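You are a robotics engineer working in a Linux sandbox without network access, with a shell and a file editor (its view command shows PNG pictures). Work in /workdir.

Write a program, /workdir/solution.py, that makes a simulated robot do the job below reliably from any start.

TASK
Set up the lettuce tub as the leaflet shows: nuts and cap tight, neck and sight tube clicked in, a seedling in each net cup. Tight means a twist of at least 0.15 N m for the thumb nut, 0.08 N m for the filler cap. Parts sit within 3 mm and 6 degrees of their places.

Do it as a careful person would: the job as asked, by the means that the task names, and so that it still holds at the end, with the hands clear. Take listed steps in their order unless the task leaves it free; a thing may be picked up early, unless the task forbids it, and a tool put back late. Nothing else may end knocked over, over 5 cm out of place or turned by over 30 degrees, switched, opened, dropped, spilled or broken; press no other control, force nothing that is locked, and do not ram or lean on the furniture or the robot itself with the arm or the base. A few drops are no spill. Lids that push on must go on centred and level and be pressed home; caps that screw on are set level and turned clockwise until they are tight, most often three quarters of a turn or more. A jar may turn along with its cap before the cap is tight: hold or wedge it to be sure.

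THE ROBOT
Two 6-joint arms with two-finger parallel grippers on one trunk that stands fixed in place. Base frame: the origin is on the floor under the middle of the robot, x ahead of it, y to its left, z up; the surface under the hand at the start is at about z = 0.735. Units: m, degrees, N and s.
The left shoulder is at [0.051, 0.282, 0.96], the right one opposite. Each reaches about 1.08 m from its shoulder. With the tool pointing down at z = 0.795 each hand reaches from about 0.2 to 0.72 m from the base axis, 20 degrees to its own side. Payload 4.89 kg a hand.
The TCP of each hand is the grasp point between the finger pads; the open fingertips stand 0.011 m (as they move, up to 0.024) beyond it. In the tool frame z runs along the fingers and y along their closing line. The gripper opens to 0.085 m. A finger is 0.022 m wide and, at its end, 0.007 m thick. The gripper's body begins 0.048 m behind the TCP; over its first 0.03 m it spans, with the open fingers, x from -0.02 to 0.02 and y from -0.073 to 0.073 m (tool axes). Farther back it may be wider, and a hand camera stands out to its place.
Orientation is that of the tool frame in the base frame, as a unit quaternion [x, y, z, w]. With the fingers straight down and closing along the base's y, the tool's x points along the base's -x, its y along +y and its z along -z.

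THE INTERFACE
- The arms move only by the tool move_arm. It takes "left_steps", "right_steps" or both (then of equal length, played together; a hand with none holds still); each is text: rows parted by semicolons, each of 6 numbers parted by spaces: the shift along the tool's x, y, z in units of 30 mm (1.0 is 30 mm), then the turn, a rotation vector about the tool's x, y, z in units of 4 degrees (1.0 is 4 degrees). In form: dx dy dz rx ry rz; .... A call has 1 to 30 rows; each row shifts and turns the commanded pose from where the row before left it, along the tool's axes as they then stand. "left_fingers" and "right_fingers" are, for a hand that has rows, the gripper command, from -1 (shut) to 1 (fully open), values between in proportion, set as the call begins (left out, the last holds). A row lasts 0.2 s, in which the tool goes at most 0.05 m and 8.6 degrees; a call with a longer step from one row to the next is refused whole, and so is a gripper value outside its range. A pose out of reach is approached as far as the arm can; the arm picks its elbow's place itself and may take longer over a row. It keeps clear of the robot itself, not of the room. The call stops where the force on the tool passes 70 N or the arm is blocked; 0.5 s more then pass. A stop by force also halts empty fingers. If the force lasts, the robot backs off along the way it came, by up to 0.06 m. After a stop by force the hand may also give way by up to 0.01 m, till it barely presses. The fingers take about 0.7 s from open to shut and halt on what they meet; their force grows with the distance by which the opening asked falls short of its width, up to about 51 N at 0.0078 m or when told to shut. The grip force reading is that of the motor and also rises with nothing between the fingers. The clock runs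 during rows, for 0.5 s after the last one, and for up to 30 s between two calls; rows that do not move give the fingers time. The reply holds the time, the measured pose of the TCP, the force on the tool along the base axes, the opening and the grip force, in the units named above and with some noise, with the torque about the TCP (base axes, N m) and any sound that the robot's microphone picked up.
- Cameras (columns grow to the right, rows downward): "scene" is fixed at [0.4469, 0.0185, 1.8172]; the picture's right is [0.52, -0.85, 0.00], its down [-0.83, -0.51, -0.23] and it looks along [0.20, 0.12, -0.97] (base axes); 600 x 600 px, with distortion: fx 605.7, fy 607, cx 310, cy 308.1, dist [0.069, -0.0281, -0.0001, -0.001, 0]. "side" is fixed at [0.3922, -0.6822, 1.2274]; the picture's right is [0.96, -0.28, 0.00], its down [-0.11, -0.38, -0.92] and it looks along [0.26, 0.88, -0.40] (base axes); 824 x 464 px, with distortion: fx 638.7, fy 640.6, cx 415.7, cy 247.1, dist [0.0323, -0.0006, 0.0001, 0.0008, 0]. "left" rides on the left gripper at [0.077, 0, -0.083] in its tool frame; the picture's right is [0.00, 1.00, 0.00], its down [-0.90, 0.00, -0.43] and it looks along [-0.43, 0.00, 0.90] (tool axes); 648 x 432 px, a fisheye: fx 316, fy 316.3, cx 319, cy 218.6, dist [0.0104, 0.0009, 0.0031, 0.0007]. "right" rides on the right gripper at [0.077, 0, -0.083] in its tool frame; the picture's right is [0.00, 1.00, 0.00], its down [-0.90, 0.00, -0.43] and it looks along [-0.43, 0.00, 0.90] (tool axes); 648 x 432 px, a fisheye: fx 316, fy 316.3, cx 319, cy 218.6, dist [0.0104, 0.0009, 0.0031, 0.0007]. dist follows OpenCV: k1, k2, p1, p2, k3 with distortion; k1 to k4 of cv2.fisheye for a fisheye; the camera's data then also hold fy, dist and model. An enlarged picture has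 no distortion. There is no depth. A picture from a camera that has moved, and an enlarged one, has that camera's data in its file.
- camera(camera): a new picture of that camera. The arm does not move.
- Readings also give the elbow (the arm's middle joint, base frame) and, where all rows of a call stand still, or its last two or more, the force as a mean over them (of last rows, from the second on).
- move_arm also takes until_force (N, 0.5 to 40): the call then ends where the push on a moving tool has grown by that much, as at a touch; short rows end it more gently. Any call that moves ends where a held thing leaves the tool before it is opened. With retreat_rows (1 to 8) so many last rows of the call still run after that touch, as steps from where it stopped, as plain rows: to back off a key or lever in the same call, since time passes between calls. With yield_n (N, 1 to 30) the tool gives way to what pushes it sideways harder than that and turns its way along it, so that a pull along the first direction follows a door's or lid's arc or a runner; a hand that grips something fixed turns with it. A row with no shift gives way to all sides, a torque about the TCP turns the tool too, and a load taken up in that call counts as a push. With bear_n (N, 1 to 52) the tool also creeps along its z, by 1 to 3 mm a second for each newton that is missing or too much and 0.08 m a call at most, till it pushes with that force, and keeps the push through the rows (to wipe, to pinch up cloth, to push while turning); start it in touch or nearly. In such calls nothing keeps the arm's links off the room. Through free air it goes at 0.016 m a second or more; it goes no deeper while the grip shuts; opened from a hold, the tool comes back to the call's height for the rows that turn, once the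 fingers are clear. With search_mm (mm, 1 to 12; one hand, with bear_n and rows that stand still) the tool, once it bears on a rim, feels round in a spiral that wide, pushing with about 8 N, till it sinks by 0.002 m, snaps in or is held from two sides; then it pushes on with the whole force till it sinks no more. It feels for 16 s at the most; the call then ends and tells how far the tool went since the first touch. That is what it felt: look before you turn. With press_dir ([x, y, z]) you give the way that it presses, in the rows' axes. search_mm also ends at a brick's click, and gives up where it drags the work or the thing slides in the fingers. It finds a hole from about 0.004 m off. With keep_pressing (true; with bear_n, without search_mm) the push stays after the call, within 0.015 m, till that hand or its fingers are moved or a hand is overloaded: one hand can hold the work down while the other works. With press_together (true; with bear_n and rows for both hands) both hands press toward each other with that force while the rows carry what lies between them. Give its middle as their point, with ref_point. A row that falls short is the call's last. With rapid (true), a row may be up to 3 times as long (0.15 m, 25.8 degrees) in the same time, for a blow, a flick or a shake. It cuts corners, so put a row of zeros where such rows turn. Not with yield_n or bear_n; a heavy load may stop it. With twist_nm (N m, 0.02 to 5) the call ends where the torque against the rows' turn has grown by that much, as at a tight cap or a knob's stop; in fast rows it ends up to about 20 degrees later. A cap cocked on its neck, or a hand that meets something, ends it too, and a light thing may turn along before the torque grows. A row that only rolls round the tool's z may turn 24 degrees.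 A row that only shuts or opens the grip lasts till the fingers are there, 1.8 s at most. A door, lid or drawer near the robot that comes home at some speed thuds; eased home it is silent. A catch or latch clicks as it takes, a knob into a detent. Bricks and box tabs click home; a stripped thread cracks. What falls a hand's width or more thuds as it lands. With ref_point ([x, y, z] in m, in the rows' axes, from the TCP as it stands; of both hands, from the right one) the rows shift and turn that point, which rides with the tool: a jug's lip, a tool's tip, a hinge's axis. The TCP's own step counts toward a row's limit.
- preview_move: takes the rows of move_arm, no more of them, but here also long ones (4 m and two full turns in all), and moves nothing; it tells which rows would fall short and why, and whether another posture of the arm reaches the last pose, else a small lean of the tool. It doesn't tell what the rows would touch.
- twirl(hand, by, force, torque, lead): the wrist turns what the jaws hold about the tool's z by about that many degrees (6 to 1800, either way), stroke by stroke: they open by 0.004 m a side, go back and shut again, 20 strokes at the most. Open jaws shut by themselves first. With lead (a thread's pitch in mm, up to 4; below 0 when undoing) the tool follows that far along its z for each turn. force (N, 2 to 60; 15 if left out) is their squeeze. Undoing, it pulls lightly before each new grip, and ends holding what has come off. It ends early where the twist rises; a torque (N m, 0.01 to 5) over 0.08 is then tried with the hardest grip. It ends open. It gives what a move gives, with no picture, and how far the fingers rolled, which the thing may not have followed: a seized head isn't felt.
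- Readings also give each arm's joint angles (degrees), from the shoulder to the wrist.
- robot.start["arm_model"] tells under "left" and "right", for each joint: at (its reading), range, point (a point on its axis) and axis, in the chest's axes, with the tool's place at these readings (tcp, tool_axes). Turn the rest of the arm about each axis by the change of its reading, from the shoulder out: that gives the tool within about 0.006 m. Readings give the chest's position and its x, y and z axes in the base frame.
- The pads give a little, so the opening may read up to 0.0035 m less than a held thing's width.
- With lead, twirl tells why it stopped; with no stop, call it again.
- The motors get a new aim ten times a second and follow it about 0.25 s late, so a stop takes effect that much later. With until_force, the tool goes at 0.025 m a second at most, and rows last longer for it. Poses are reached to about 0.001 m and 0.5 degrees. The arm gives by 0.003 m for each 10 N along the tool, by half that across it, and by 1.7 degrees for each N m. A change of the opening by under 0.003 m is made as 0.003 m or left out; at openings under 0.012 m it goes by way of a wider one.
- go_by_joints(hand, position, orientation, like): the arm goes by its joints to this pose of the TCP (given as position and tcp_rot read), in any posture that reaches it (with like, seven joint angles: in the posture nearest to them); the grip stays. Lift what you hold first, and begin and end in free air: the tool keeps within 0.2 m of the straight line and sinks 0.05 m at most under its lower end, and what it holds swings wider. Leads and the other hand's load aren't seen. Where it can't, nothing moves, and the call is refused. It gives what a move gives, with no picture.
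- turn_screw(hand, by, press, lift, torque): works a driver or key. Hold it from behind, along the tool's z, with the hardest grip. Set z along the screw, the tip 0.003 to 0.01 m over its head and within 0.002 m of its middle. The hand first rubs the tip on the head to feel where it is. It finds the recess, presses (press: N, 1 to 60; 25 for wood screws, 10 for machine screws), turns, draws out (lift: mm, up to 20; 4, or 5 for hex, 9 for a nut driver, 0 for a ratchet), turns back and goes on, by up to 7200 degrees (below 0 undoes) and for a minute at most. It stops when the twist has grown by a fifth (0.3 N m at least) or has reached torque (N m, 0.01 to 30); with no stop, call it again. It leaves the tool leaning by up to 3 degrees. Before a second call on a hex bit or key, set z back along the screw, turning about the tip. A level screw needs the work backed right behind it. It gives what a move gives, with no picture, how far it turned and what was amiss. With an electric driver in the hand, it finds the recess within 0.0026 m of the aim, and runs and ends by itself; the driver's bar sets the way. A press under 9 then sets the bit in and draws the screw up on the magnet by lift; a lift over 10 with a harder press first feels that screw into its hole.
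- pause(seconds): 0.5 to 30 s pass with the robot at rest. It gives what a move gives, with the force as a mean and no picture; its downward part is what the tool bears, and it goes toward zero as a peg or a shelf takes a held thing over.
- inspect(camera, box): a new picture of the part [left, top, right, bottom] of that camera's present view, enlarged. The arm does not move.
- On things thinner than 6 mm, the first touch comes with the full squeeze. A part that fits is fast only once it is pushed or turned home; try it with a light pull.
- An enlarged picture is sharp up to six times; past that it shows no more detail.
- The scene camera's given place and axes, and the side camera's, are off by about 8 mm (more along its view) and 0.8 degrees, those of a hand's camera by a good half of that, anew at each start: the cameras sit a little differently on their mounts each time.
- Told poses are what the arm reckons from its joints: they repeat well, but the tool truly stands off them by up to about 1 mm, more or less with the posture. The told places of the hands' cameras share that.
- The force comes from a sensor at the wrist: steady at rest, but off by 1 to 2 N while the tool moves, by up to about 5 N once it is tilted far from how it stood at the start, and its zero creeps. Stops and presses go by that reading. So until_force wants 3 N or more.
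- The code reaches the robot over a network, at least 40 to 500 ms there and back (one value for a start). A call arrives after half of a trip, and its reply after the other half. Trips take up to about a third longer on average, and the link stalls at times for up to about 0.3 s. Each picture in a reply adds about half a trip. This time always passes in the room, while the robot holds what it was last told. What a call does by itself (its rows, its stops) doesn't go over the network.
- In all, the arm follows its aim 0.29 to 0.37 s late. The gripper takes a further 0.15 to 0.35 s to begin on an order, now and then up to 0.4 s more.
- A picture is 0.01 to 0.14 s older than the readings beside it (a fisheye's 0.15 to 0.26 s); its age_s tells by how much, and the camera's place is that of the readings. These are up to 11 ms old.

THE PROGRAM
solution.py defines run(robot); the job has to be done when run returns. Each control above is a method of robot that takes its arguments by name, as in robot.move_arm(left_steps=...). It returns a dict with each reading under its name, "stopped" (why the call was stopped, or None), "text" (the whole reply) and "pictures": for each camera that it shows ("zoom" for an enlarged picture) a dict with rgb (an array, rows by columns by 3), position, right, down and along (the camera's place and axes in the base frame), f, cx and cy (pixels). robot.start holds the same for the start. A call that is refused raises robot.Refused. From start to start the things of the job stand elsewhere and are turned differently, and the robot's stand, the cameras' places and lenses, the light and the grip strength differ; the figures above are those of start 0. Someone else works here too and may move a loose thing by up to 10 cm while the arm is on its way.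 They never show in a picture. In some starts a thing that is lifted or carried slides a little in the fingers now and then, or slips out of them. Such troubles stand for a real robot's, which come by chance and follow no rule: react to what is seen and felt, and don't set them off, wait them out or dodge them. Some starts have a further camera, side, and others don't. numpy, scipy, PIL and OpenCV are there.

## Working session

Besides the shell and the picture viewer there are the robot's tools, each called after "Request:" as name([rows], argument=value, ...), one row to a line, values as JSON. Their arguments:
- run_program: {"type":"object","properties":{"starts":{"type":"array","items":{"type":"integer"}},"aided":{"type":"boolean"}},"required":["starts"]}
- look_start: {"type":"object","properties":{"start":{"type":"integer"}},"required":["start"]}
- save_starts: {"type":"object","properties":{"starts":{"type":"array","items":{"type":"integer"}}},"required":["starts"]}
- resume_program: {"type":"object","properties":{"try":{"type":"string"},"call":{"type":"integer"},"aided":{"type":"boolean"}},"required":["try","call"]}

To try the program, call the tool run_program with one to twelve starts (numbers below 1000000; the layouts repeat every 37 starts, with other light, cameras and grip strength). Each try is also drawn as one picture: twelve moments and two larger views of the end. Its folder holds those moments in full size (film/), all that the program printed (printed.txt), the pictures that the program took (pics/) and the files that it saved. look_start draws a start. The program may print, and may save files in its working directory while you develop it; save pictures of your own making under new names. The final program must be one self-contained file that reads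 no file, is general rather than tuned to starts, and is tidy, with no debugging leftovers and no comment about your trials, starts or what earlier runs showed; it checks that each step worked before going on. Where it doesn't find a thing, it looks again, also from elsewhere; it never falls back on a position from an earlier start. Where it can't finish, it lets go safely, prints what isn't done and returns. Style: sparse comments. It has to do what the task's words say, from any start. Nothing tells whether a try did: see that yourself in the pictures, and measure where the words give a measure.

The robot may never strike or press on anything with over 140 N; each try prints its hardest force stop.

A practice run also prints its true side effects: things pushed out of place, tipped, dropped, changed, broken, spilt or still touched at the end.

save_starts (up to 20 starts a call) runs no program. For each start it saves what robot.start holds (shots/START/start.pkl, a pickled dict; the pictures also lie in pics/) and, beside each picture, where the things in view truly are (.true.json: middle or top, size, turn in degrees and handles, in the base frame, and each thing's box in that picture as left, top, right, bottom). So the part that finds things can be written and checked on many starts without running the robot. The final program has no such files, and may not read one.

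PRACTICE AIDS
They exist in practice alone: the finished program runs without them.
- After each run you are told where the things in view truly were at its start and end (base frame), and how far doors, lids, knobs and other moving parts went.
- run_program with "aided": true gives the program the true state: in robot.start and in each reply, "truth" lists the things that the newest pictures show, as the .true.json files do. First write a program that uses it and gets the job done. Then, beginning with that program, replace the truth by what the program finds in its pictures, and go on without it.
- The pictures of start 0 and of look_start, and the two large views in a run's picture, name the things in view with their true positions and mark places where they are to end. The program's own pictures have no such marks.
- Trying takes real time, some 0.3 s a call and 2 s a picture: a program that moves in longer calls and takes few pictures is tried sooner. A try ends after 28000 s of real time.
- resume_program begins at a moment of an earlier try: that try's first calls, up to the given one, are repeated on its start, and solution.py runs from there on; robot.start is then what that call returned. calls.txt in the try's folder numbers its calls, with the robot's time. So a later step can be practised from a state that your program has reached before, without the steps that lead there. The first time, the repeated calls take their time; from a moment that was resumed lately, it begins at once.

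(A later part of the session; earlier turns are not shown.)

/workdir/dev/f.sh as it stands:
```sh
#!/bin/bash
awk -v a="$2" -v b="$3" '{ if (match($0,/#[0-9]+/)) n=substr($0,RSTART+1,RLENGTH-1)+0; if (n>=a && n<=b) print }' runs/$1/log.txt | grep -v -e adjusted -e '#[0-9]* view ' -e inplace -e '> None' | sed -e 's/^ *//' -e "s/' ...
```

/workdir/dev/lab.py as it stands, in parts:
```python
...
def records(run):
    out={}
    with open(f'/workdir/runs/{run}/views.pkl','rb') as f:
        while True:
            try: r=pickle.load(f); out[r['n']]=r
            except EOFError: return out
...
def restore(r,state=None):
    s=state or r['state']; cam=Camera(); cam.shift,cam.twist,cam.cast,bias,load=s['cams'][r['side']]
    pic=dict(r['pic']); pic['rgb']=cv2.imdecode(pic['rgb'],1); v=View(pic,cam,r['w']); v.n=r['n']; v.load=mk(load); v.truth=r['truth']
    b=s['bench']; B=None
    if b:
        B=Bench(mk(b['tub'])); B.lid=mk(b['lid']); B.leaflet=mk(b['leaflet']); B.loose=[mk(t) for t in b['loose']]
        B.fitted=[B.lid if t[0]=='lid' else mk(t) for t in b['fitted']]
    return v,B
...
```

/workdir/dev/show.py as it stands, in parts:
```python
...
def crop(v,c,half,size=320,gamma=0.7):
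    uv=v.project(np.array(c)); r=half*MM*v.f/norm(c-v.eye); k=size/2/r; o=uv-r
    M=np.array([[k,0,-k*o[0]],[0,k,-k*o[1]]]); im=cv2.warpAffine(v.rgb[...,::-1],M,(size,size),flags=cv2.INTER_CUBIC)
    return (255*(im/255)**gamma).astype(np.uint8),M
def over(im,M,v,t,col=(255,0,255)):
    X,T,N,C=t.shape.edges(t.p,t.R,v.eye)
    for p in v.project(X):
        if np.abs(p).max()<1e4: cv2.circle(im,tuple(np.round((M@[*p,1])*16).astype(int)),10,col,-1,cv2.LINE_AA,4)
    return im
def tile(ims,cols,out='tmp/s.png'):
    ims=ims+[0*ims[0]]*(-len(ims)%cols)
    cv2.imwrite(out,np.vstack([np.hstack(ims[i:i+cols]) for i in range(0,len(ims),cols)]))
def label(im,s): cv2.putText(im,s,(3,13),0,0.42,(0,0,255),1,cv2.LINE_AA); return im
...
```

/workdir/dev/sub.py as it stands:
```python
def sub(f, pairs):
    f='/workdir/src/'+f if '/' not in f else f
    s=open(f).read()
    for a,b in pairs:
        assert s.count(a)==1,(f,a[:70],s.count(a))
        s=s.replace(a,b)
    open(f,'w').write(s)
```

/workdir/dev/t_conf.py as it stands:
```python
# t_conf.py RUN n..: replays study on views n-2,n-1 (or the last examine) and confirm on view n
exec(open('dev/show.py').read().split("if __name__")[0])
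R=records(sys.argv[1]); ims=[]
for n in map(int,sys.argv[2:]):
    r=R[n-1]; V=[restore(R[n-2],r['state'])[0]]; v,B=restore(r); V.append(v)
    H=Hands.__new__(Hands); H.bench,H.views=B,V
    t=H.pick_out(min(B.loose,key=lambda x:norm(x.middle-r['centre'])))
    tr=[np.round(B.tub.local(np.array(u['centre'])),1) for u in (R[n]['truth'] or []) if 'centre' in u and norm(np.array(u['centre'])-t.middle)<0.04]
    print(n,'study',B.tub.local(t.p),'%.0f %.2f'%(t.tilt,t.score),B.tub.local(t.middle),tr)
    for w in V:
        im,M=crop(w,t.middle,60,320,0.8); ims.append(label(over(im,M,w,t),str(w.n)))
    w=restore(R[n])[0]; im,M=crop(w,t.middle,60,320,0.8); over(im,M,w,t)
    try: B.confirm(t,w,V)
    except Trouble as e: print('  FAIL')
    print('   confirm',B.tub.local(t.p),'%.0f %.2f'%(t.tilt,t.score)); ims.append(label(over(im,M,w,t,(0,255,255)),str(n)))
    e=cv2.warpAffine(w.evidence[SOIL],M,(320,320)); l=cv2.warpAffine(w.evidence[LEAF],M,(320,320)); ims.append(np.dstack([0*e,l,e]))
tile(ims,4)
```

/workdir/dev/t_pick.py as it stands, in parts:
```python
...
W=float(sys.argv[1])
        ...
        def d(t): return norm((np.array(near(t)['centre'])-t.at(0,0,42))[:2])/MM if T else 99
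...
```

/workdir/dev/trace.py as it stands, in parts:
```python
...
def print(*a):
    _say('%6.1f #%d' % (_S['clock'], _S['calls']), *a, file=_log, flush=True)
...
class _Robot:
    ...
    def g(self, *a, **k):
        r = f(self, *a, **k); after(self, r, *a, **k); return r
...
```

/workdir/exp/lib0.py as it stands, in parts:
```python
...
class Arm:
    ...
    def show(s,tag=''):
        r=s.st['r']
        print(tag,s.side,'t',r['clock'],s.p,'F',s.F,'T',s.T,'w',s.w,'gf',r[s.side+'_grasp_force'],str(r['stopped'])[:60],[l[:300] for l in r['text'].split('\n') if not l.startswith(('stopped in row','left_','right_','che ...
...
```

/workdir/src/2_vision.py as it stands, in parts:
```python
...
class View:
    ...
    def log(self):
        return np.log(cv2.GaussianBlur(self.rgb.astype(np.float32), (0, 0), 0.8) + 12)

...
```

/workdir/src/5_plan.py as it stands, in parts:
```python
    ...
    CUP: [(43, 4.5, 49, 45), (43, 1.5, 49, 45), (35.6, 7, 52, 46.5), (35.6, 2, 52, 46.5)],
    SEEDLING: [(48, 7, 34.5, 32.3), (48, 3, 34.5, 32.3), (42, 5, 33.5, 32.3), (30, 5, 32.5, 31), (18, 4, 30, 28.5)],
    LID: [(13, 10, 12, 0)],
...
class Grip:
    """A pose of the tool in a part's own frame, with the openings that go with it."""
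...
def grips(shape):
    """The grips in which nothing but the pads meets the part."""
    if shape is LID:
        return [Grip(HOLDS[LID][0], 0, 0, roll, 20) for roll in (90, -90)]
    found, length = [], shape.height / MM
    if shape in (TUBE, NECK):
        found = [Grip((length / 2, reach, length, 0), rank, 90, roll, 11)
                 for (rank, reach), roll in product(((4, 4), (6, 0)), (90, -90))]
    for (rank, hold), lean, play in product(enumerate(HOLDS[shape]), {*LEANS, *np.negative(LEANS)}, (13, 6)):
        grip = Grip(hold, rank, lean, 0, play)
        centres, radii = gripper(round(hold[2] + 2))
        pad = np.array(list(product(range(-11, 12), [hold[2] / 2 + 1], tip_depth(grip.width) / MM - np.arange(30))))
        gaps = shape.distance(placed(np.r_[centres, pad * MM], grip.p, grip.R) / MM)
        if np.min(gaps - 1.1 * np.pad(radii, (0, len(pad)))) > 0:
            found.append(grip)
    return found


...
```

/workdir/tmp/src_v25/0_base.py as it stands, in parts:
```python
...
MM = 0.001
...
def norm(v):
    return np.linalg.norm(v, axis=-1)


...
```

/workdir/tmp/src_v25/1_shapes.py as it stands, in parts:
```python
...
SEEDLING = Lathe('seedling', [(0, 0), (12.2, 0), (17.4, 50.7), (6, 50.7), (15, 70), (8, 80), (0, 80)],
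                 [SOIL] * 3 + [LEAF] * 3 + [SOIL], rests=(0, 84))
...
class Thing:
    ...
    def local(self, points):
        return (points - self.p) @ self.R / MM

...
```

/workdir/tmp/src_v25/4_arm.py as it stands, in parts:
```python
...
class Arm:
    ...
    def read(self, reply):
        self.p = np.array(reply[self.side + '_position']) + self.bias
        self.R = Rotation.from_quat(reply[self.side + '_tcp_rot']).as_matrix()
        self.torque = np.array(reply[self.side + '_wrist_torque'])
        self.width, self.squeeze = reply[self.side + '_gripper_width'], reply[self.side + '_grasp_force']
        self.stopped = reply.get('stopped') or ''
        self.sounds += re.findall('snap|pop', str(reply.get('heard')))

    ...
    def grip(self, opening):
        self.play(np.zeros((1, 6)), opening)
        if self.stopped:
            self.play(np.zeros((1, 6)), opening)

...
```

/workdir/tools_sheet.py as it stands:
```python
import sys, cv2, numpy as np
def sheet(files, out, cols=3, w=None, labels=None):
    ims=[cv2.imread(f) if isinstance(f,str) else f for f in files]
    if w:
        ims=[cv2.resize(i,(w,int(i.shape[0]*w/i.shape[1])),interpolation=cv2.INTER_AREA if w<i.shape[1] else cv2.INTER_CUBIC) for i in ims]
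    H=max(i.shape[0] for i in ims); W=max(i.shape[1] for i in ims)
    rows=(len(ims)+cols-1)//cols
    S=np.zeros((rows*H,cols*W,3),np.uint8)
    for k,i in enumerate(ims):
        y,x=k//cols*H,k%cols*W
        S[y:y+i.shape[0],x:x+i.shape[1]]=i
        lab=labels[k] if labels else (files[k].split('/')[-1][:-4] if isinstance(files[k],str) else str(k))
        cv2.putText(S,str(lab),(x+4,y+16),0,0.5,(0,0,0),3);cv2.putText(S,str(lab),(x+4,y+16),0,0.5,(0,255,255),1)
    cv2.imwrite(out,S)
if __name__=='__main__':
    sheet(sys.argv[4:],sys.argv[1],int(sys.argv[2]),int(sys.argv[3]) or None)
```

```bash
cd /workdir && python3 - <<'E'
exec(open('dev/lab.py').read())
import re
# apparent size of standing plugs per start: free radius from the last look, and grip readings
for run in sorted(x[5:] for x in glob.glob('runs/02[24]_*')+glob.glob('runs/034_*')):
    L=open(f'runs/{run}/log.txt').read().split('\n'); W=[]
    for i,l in enumerate(L):
        if re.search(r'confirm seedling@\[[^]]*\] t0',l):
            r=[x for x in L[i+1:i+25] if ' move ' in x]; g=[k for k,x in enumerate(r) if "{'fingers': -0.24}" in x]
            if g and len(r)>g[0]+2: W.append(re.search(r'w([\d.]+) g([\d.]+)',r[g[0]+1]).groups())
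    m=re.search(r"'fingers': -1.0\}.* w([\d.]+) g([\d.]+)",'\n'.join(L))
    print(run[1:3]+run[9:],m and m.groups(),' '.join('%s/%s'%w for w in W[:7]))
E
```

```text
2212 ('4.8', '40.1') 
2213 ('4.8', '48.4') 32.8/0.7 32.8/0.8 32.4/0.7 32.4/0.1 32.8/1.0 32.4/0.2
2214 ('4.8', '45.6') 32.5/0.7 31.3/1.8 31.3/2.4 32.5/1.5 32.5/0.1 32.5/0.4
2215 ('4.8', '37.3') 32.3/0.2 32.3/0.6 32.6/0.7 32.3/0.9 32.3/0.4 31.4/1.6
2216 ('4.8', '46.0') 33.3/0.2 32.3/0.5 32.3/0.8 32.3/0.3 32.3/0.6 32.3/0.5
2217 ('4.9', '42.3') 32.5/0.5 32.5/0.3 32.9/0.6 32.9/0.1 32.5/0.4 32.5/0.5
2218 ('4.8', '39.7') 32.3/0.4 32.3/0.9 32.3/0.3 31.3/1.8 31.3/1.5 32.3/0.6
2219 ('4.8', '33.2') 32.4/0.3 32.9/0.5 32.4/0.1 32.9/0.2 32.4/0.2 32.4/0.1
2437 ('4.9', '45.2') 32.4/1.0 32.4/0.7 32.4/0.1 32.4/1.0 32.8/0.7 32.4/0.4
2439 ('4.7', '37.6') 32.4/0.2 32.4/0.3 32.4/0.1 32.4/0.5 32.8/0.4 32.8/0.9 32.4/0.4
2441 ('4.8', '35.3') 33.2/0.6 32.4/0.2 32.4/1.0 32.4/0.7 32.4/0.5 32.4/0.4
2443 ('4.8', '38.9') 32.3/0.5 32.3/0.6 32.8/0.8 32.3/0.0 32.8/1.1 32.3/0.1 32.3/0.7
2445 ('4.8', '36.5') 32.4/0.5 32.7/0.7 32.4/0.4 32.7/0.8 32.7/0.5 32.4/0.5
2447 ('4.7', '47.5') 32.5/0.8 32.5/0.3 32.5/0.6 32.5/0.1 32.5/0.7 32.5/0.1 32.8/0.6
3438 ('4.7', '34.5') 32.4/0.2 32.4/0.6 32.4/0.7
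3444 ('4.9', '37.3') 32.8/0.5 32.8/0.1 32.5/0.8 32.8/1.4
3445 ('4.8', '37.5') 32.7/0.8 32.4/1.0 32.4/0.3
3447 ('4.7', '47.5') 32.5/0.8 32.5/0.5 32.0/0.2
```

```bash
cd /workdir && python3 - <<'E'
exec(open('dev/show.py').read().split("if __name__")[0])
R=records('034_start47'); last=None; ims=[]
for n,r in R.items():
    if not 20<=n<=58 or not r['state']['bench']: continue
    v,B=restore(r)
    for t in r['truth'] or []:
        q=B.tub.local(np.array(t['centre']))
        if 'seedl' in t['name'] and q[0]<-150 and q[1]>170 and t.get('tilt',0)>50:
            s=(str(q.round()),str({k:v for k,v in t.items() if k not in('name','centre','box')}))
            if s!=last: print(n,r['call'],*s)
            last=s
for n in (25,32,54):
    v,B=restore(R[n]); t=min(B.loose,key=lambda x:norm(x.middle-R[n]['centre'])); im,M=crop(v,t.middle,50,320,0.8); ims.append(label(over(im,M,v,t),str(n)))
tile(ims,3)
E
dev/f.sh 034_start47 43 58 130 | grep -v '{fingers: 1.0}' | tail -12; grep -h '#93 move\|#94 move' runs/034_start47/log.txt | cut -c1-260
```

```text
22 58 [-204.  189.  -63.] {'size': [0.041, 0.034, 0.084], 'yaw': -80.0, 'tilt': 84, 'foot_top_z': [0.725, 0.779]}
26 71 [-186.  224.  -64.] {'size': [0.041, 0.034, 0.084], 'yaw': 59.0, 'tilt': 84, 'foot_top_z': [0.721, 0.78]}
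33 97 [-185.  224.  -65.] {'size': [0.041, 0.034, 0.084], 'yaw': 59.0, 'tilt': 84, 'foot_top_z': [0.72, 0.78]}
53 180 [-189.  218.  -65.] {'size': [0.041, 0.034, 0.084], 'yaw': 57.0, 'tilt': 85, 'foot_top_z': [0.725, 0.775]}
78.2 #45 confirm seedling@[ 170.2 -175.6  -70. ] t0 s0.77 [-0.16 -0.95 -0.  ] shows 1.00
#46 move l 3  [ 170.5 -176.3   49.9] w47.3 g0.0 
#47 move l 3  [ 170.3 -175.3   50.1] w47.3 g0.0 
#48 move l 3  [ 170.2 -175.3   50. ] w47.3 g0.1 
#49 move l 16 {until_force: 5} [ 170.2 -175.9   -6.3] w47.3 g0.0 
#50 move l 1 {fingers: -0.13} [ 170.3 -175.9   -6.2] w37.2 g0.1 
#51 move l 1 {fingers: -0.24} [ 170.3 -175.9   -6.2] w32.5 g0.4 
#52 move l 4  [ 170.6 -175.8   19. ] w32.5 g0.8 
#53 move l 29  [-180.7  199.8   24.1] w32.5 g0.3 
#54 move l 7  [-181.   199.5  -10.9] w32.5 g0.4 
#55 move l 1 {fingers: 0.12} [-181.1  199.4  -10.9] w47.3 g0.0 
#56 move l 5  [-181.8  199.2   49.8] w47.3 g0.0 
        #93 move l 1 {'fingers': -0.33} [-177.   217.2  -49.6] F [ 2.  1. -2.] w28.3 g0.0 stopped in row 1 (left hand): the held thing left the tool; the commanded p
        #94 move l 1 {'fingers': -0.33} [-177.   217.2  -49.5] F [ 2.  2. -2.] w28.3 g0.0 
```

View /workdir/tmp/s.png

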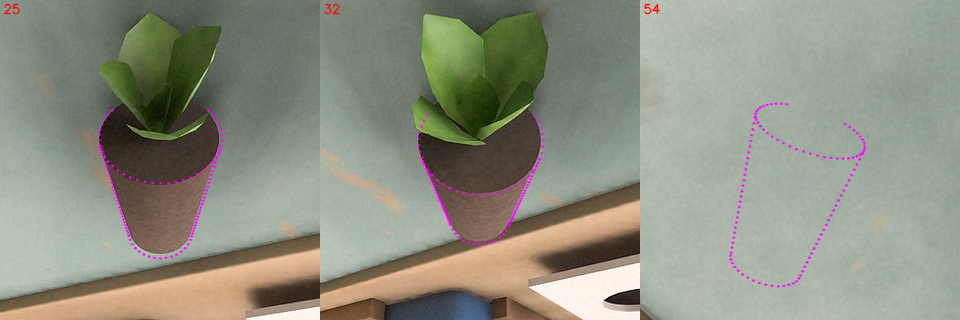

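```bash
cd /workdir; grep -l -i 'broken' runs/*/*.txt 2>/dev/null | head; ls runs/034_start47; sed -n '92,96p' runs/034_start47/calls.txt | cut -c1-200
```

```text
calls.txt
film
film.png
log.txt
pics
printed.txt
solution.py
views.pkl
92 163.7 s move_arm
93 165.8 s move_arm
94 166.8 s move_arm
95 168.4 s move_arm
96 171.6 s move_arm
```

```bash
cd /workdir && python3 - <<'E'
exec(open('dev/sub.py').read())
sub('5_plan.py',[('''(30, 5, 32.5, 31), (18, 4, 30, 28.5)],''','''(30, 5, 32.5, 30.4), (18, 4, 30, 27.9)],'''),
('''        grip = Grip(hold, rank, lean, 0, play)
''','''        grip = Grip(hold, rank, lean, 0, play)
        if shape is SEEDLING and hold[0] < 40 and 30 < abs(lean) < 90:  # a slanting pad meets the taper higher up
            grip.ask += 2.3 * MM * (1 / abs(grip.R[0, 2]) - 1)
''')])
E
dev/f.sh 034_start38 139 200 125 | grep -e 'fingers: -0' -e ' load ' -e 'confirm' -e 'stopped' -e examine| sed -e 's/ \[[^]]*\] \[[^]]*\] shows.*//' -e 's/^[0-9.]* //' ; python3 dev/t_conf.py 034_start38 $(grep -B1 -m7 'confirm seedling' runs/034_start38/log.txt | grep -e '#142 view' -e '#152 view' | awk '{print $3}') | cut -c1-130
```

```text
#139 examine seedling@[-132.   153.6  -67.5] t85 s0.75 -> seedling@[-131.6  153.9  -67. ] t84 s0.71 [43, 44]
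#141 move r 20 {fingers: -0.07} [-140.3  105.6    7.7] w39.8 g0.1 
#142 confirm seedling@[-132.3  153.8  -67.1] t84 s0.39 [-0.42 -0.09  0.18] shows 1.00
#143 move r 1 {fingers: -0.07} [-140.7  106.2    7.3] w39.8 g0.0 
#150 examine seedling@[-131.2  155.4  -71.8] t78 s0.76 -> seedling@[-132.3  154.   -67.1] t84 s0.68 [47, 48]
#151 move r 7 {fingers: -0.07} [-141.1  106.3    9.1] w39.4 g0.0 
#152 confirm seedling@[-132.   154.3  -67.1] t84 s0.49 [ 0.35  0.22 -0.  ] shows 1.00
#153 move r 1 {fingers: -0.07} [-140.6  106.3    9.2] w39.4 g0.2 
#160 examine seedling@[-132.   154.3  -67.1] t84 s0.49 -> seedling@[-132.2  154.4  -66.9] t85 s0.68 [51, 52]
#161 move r 12 {fingers: -0.07} [-140.4  107.     8. ] w40.2 g0.1 
#162 confirm seedling@[-132.3  154.4  -67.1] t84 s0.54 [-0.08 -0.01 -0.03] shows 1.00
#164 move r 16 {until_force: 5} [-141.   106.9  -37.4] w40.2 g0.0 stopped in row 12 (right hand): the force on the tool chang
#165 move r 1 {fingers: -0.07} [-139.7  106.4  -37.3] w40.2 g0.3 
#172 examine seedling@[-134.   154.9  -65.4] t87 s0.76 -> seedling@[-132.9  154.4  -67. ] t84 s0.69 [55, 56]
#173 move r 7 {fingers: -0.07} [-141.   106.4    8.1] w40.2 g0.1 
#174 confirm seedling@[-132.9  154.3  -67.1] t84 s0.51 [ 0.03 -0.   -0.02] shows 1.00
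#177 move r 1 {fingers: -0.13} [-140.1  106.   -46.5] w37.1 g0.0 
#178 move r 1 {fingers: -0.24} [-140.1  106.   -46.6] w32.4 g1.2 
#181 load seedling@[-282.4 -322.   -47.9] t11 s0.64
#183 move r 1 {fingers: -0.07} [-263.4 -341.4  -29.6] w39.4 g0.0 
#188 examine cup@[ 168.6 -229.5  -70. ] t0 s0.88 -> cup@[ 168.4 -230.1  -70. ] t0 s0.87 [59, 60]
#190 confirm cup@[ 167.9 -230.6  -70. ] t0 s0.87 [-0.56 -0.5  -0.  ] shows 1.00
#195 move r 30  [ 161.  -230.    96.2] w44.9 g0.0 stopped in row 7 (right hand): the held thing left the tool; the commanded 
#195 FAILED the hand did not arrive (stopped in row 7 (right hand): the held thing left the tool; the commanded pose is
45 study [-131.13  154.09  -67.26] 80 0.65 [-135.45  114.91  -60.44] [array([-135.3,  113.9,  -65.7])]
  FAIL
   confirm [-132.26  153.8   -67.14] 84 0.40
49 study [-132.27  154.05  -67.13] 84 0.67 [-135.69  114.4   -63.14] [array([-135.3,  113.9,  -65.7])]
  FAIL
   confirm [-131.95  154.25  -67.14] 84 0.49
```

View /workdir/tmp/s.png

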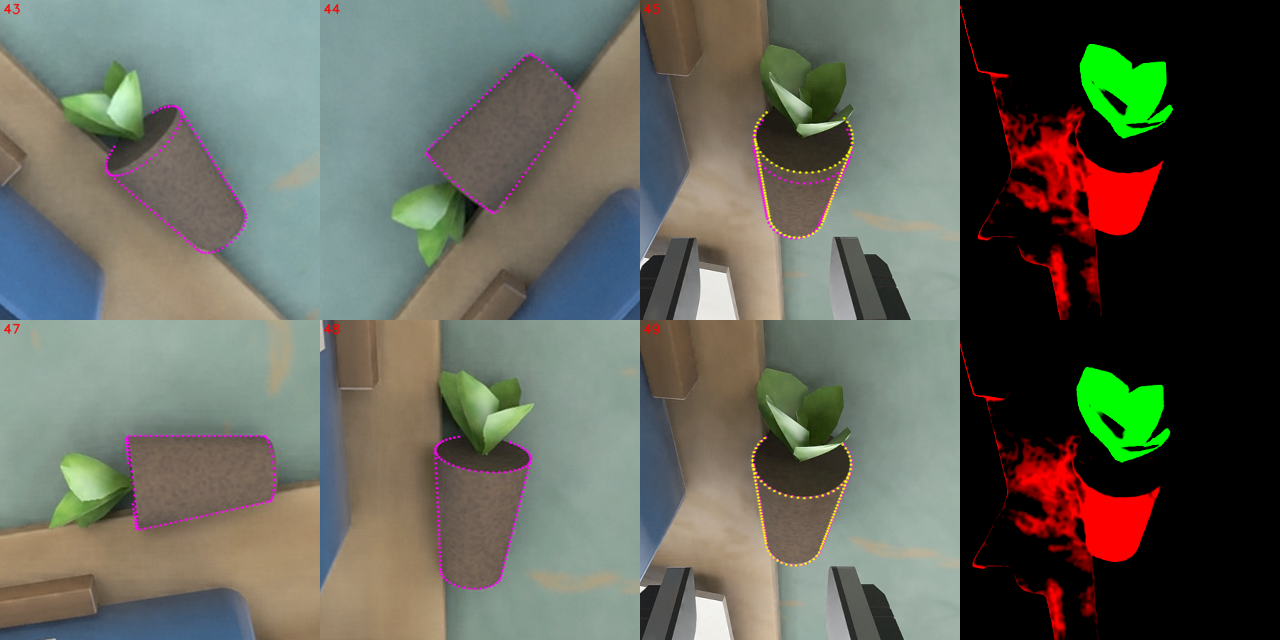

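```bash
cd /workdir && ls && wc -l src/*.py && cat build.sh && grep -n "def confirm" -A60 src/3_bench.py
```

```text
__pycache__
build.sh
dev
exp
pics
runs
sh.sh
shots
solution.py
src
start0
tmp
tools_sheet.py
   68 src/0_base.py
  280 src/1_shapes.py
  241 src/2_vision.py
  285 src/3_bench.py
  138 src/4_arm.py
  139 src/5_plan.py
  371 src/6_hands.py
  204 src/7_job.py
 1726 total
#!/bin/bash
# build.sh [dev tails...]
cd /workdir; cat src/*.py "$@" > solution.py; python3 -m py_compile solution.py && wc -l solution.py
222:    def confirm(self, thing, view, earlier):
223-        """Refines a thing's pose with the last view before the grip."""
224-        before = thing.copy()
225-        self.screen(view, thing)
226-        if thing.shape is LID:
227-            align(thing, [view], np.array([3, 3, 0.5, 0.3, 0.3, 1]))
228-        elif thing.tilt < 1:
229-            settle(thing, [view], 1.5 * FLAT)
230-            self.stand_up(thing, [view], before.p[2])
231-        else:
232-            for seen in earlier + [view]:
233-                seen.tell_from_shade(thing, sure=True)
234-            align(thing, earlier + [view, view], np.array([2, 2, 2, 6, 6, 6]))
235-        thing.score = likeness(thing.shape, thing.p[None], thing.R[None], [view])[0]
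236-        if thing.shape is not LID and thing.tilt >= 1:
237-            self.lay_down(thing)
238-        least = (self.enough(thing.shape) + 0.05) * view.shows(thing) - 0.1
239-        if thing.score < least or norm(thing.middle - before.middle) > 8 * MM:
240-            raise Trouble(f'the {thing.shape.name} is no longer where it was')
241-
242-    def find_lid(self, views):
243-        """Looks for the lid on the table, and then on the tub."""
244-        self.lid = None
245-        for height, screened in ((-55, [self.tub]), (18, [])):
246-            points, level = [], self.tub.at(0, 0, height)[2]
247-            for view in views:
248-                view.screen(screened)
249-                self.cover_leaflet(view, view.hidden)
250-                white = cv2.erode(view.evidence[WHITE] * (1 - view.hidden), np.ones((15, 15)))
251-                rays = view.rays(np.argwhere(white[::6, ::6] > 200)[:, ::-1] * 6.0)
252-                points.append(view.eye + rays * ((level - view.eye[2]) / rays[:, 2:]))
253-            points = np.concatenate(points)
254-            points = points[within(self.tub.local(points), TABLE, -45)]
255-            if len(points) > 100:
256-                lid = locate(LID, np.median(points, 0), 0.09, np.arange(0.0, 360, 6), views)
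257-                if lid.score < 0.7 or not screened:
258-                    settle(lid, views, np.array([5, 5, 12, 8, 8, 3]))
259-                rating = align(lid, views, np.array([9, 9, 4, 3, 3, 5]), reaches=(9, 6, 4, 2.5, 1.5, 1))
260-                if lid.score + 0.2 * rating > 0.66:
261-                    self.lid = lid
262-                    return
263-
264-    def track(self, goal, view, held):
265-        """Moves a goal with the cup or the lid that it lies in, to where a view shows that."""
266-        if goal.shape is SEEDLING:
267-            base, riders = min(self.done(CUP), key=lambda t: norm(t.p - goal.p)).copy(COLLAR), [goal]
268-            slack, reaches = 2 * FLAT, (3, 2, 1.2, 0.8, 0.6)
269-            view.screen(self.done(SEEDLING) + [held.copy(CROWN)])
270-        else:
271-            base, riders = self.lid.copy(), self.fitted + [goal]
272-            slack, reaches = 3 * FLAT + [0, 0, 1.5, 0, 0, 1], (6, 4, 2.5, 1.5, 1, 0.7)
273-            self.screen(view)
274-        view.cover(view.hidden, held.hull)
275-        seen = base.copy()
276-        if align(seen, [view], slack, reaches=reaches) > 0.5 or goal.shape is SEEDLING:
277-            seen.p = seen.p * [1, 1, 0] + base.p * UP
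278-            for thing in riders:
279-                thing.move_with(base, seen)
280-
281-    def shows_in_place(self, goal, view):
282-        mark = goal.copy(MARKS[goal.shape])
```

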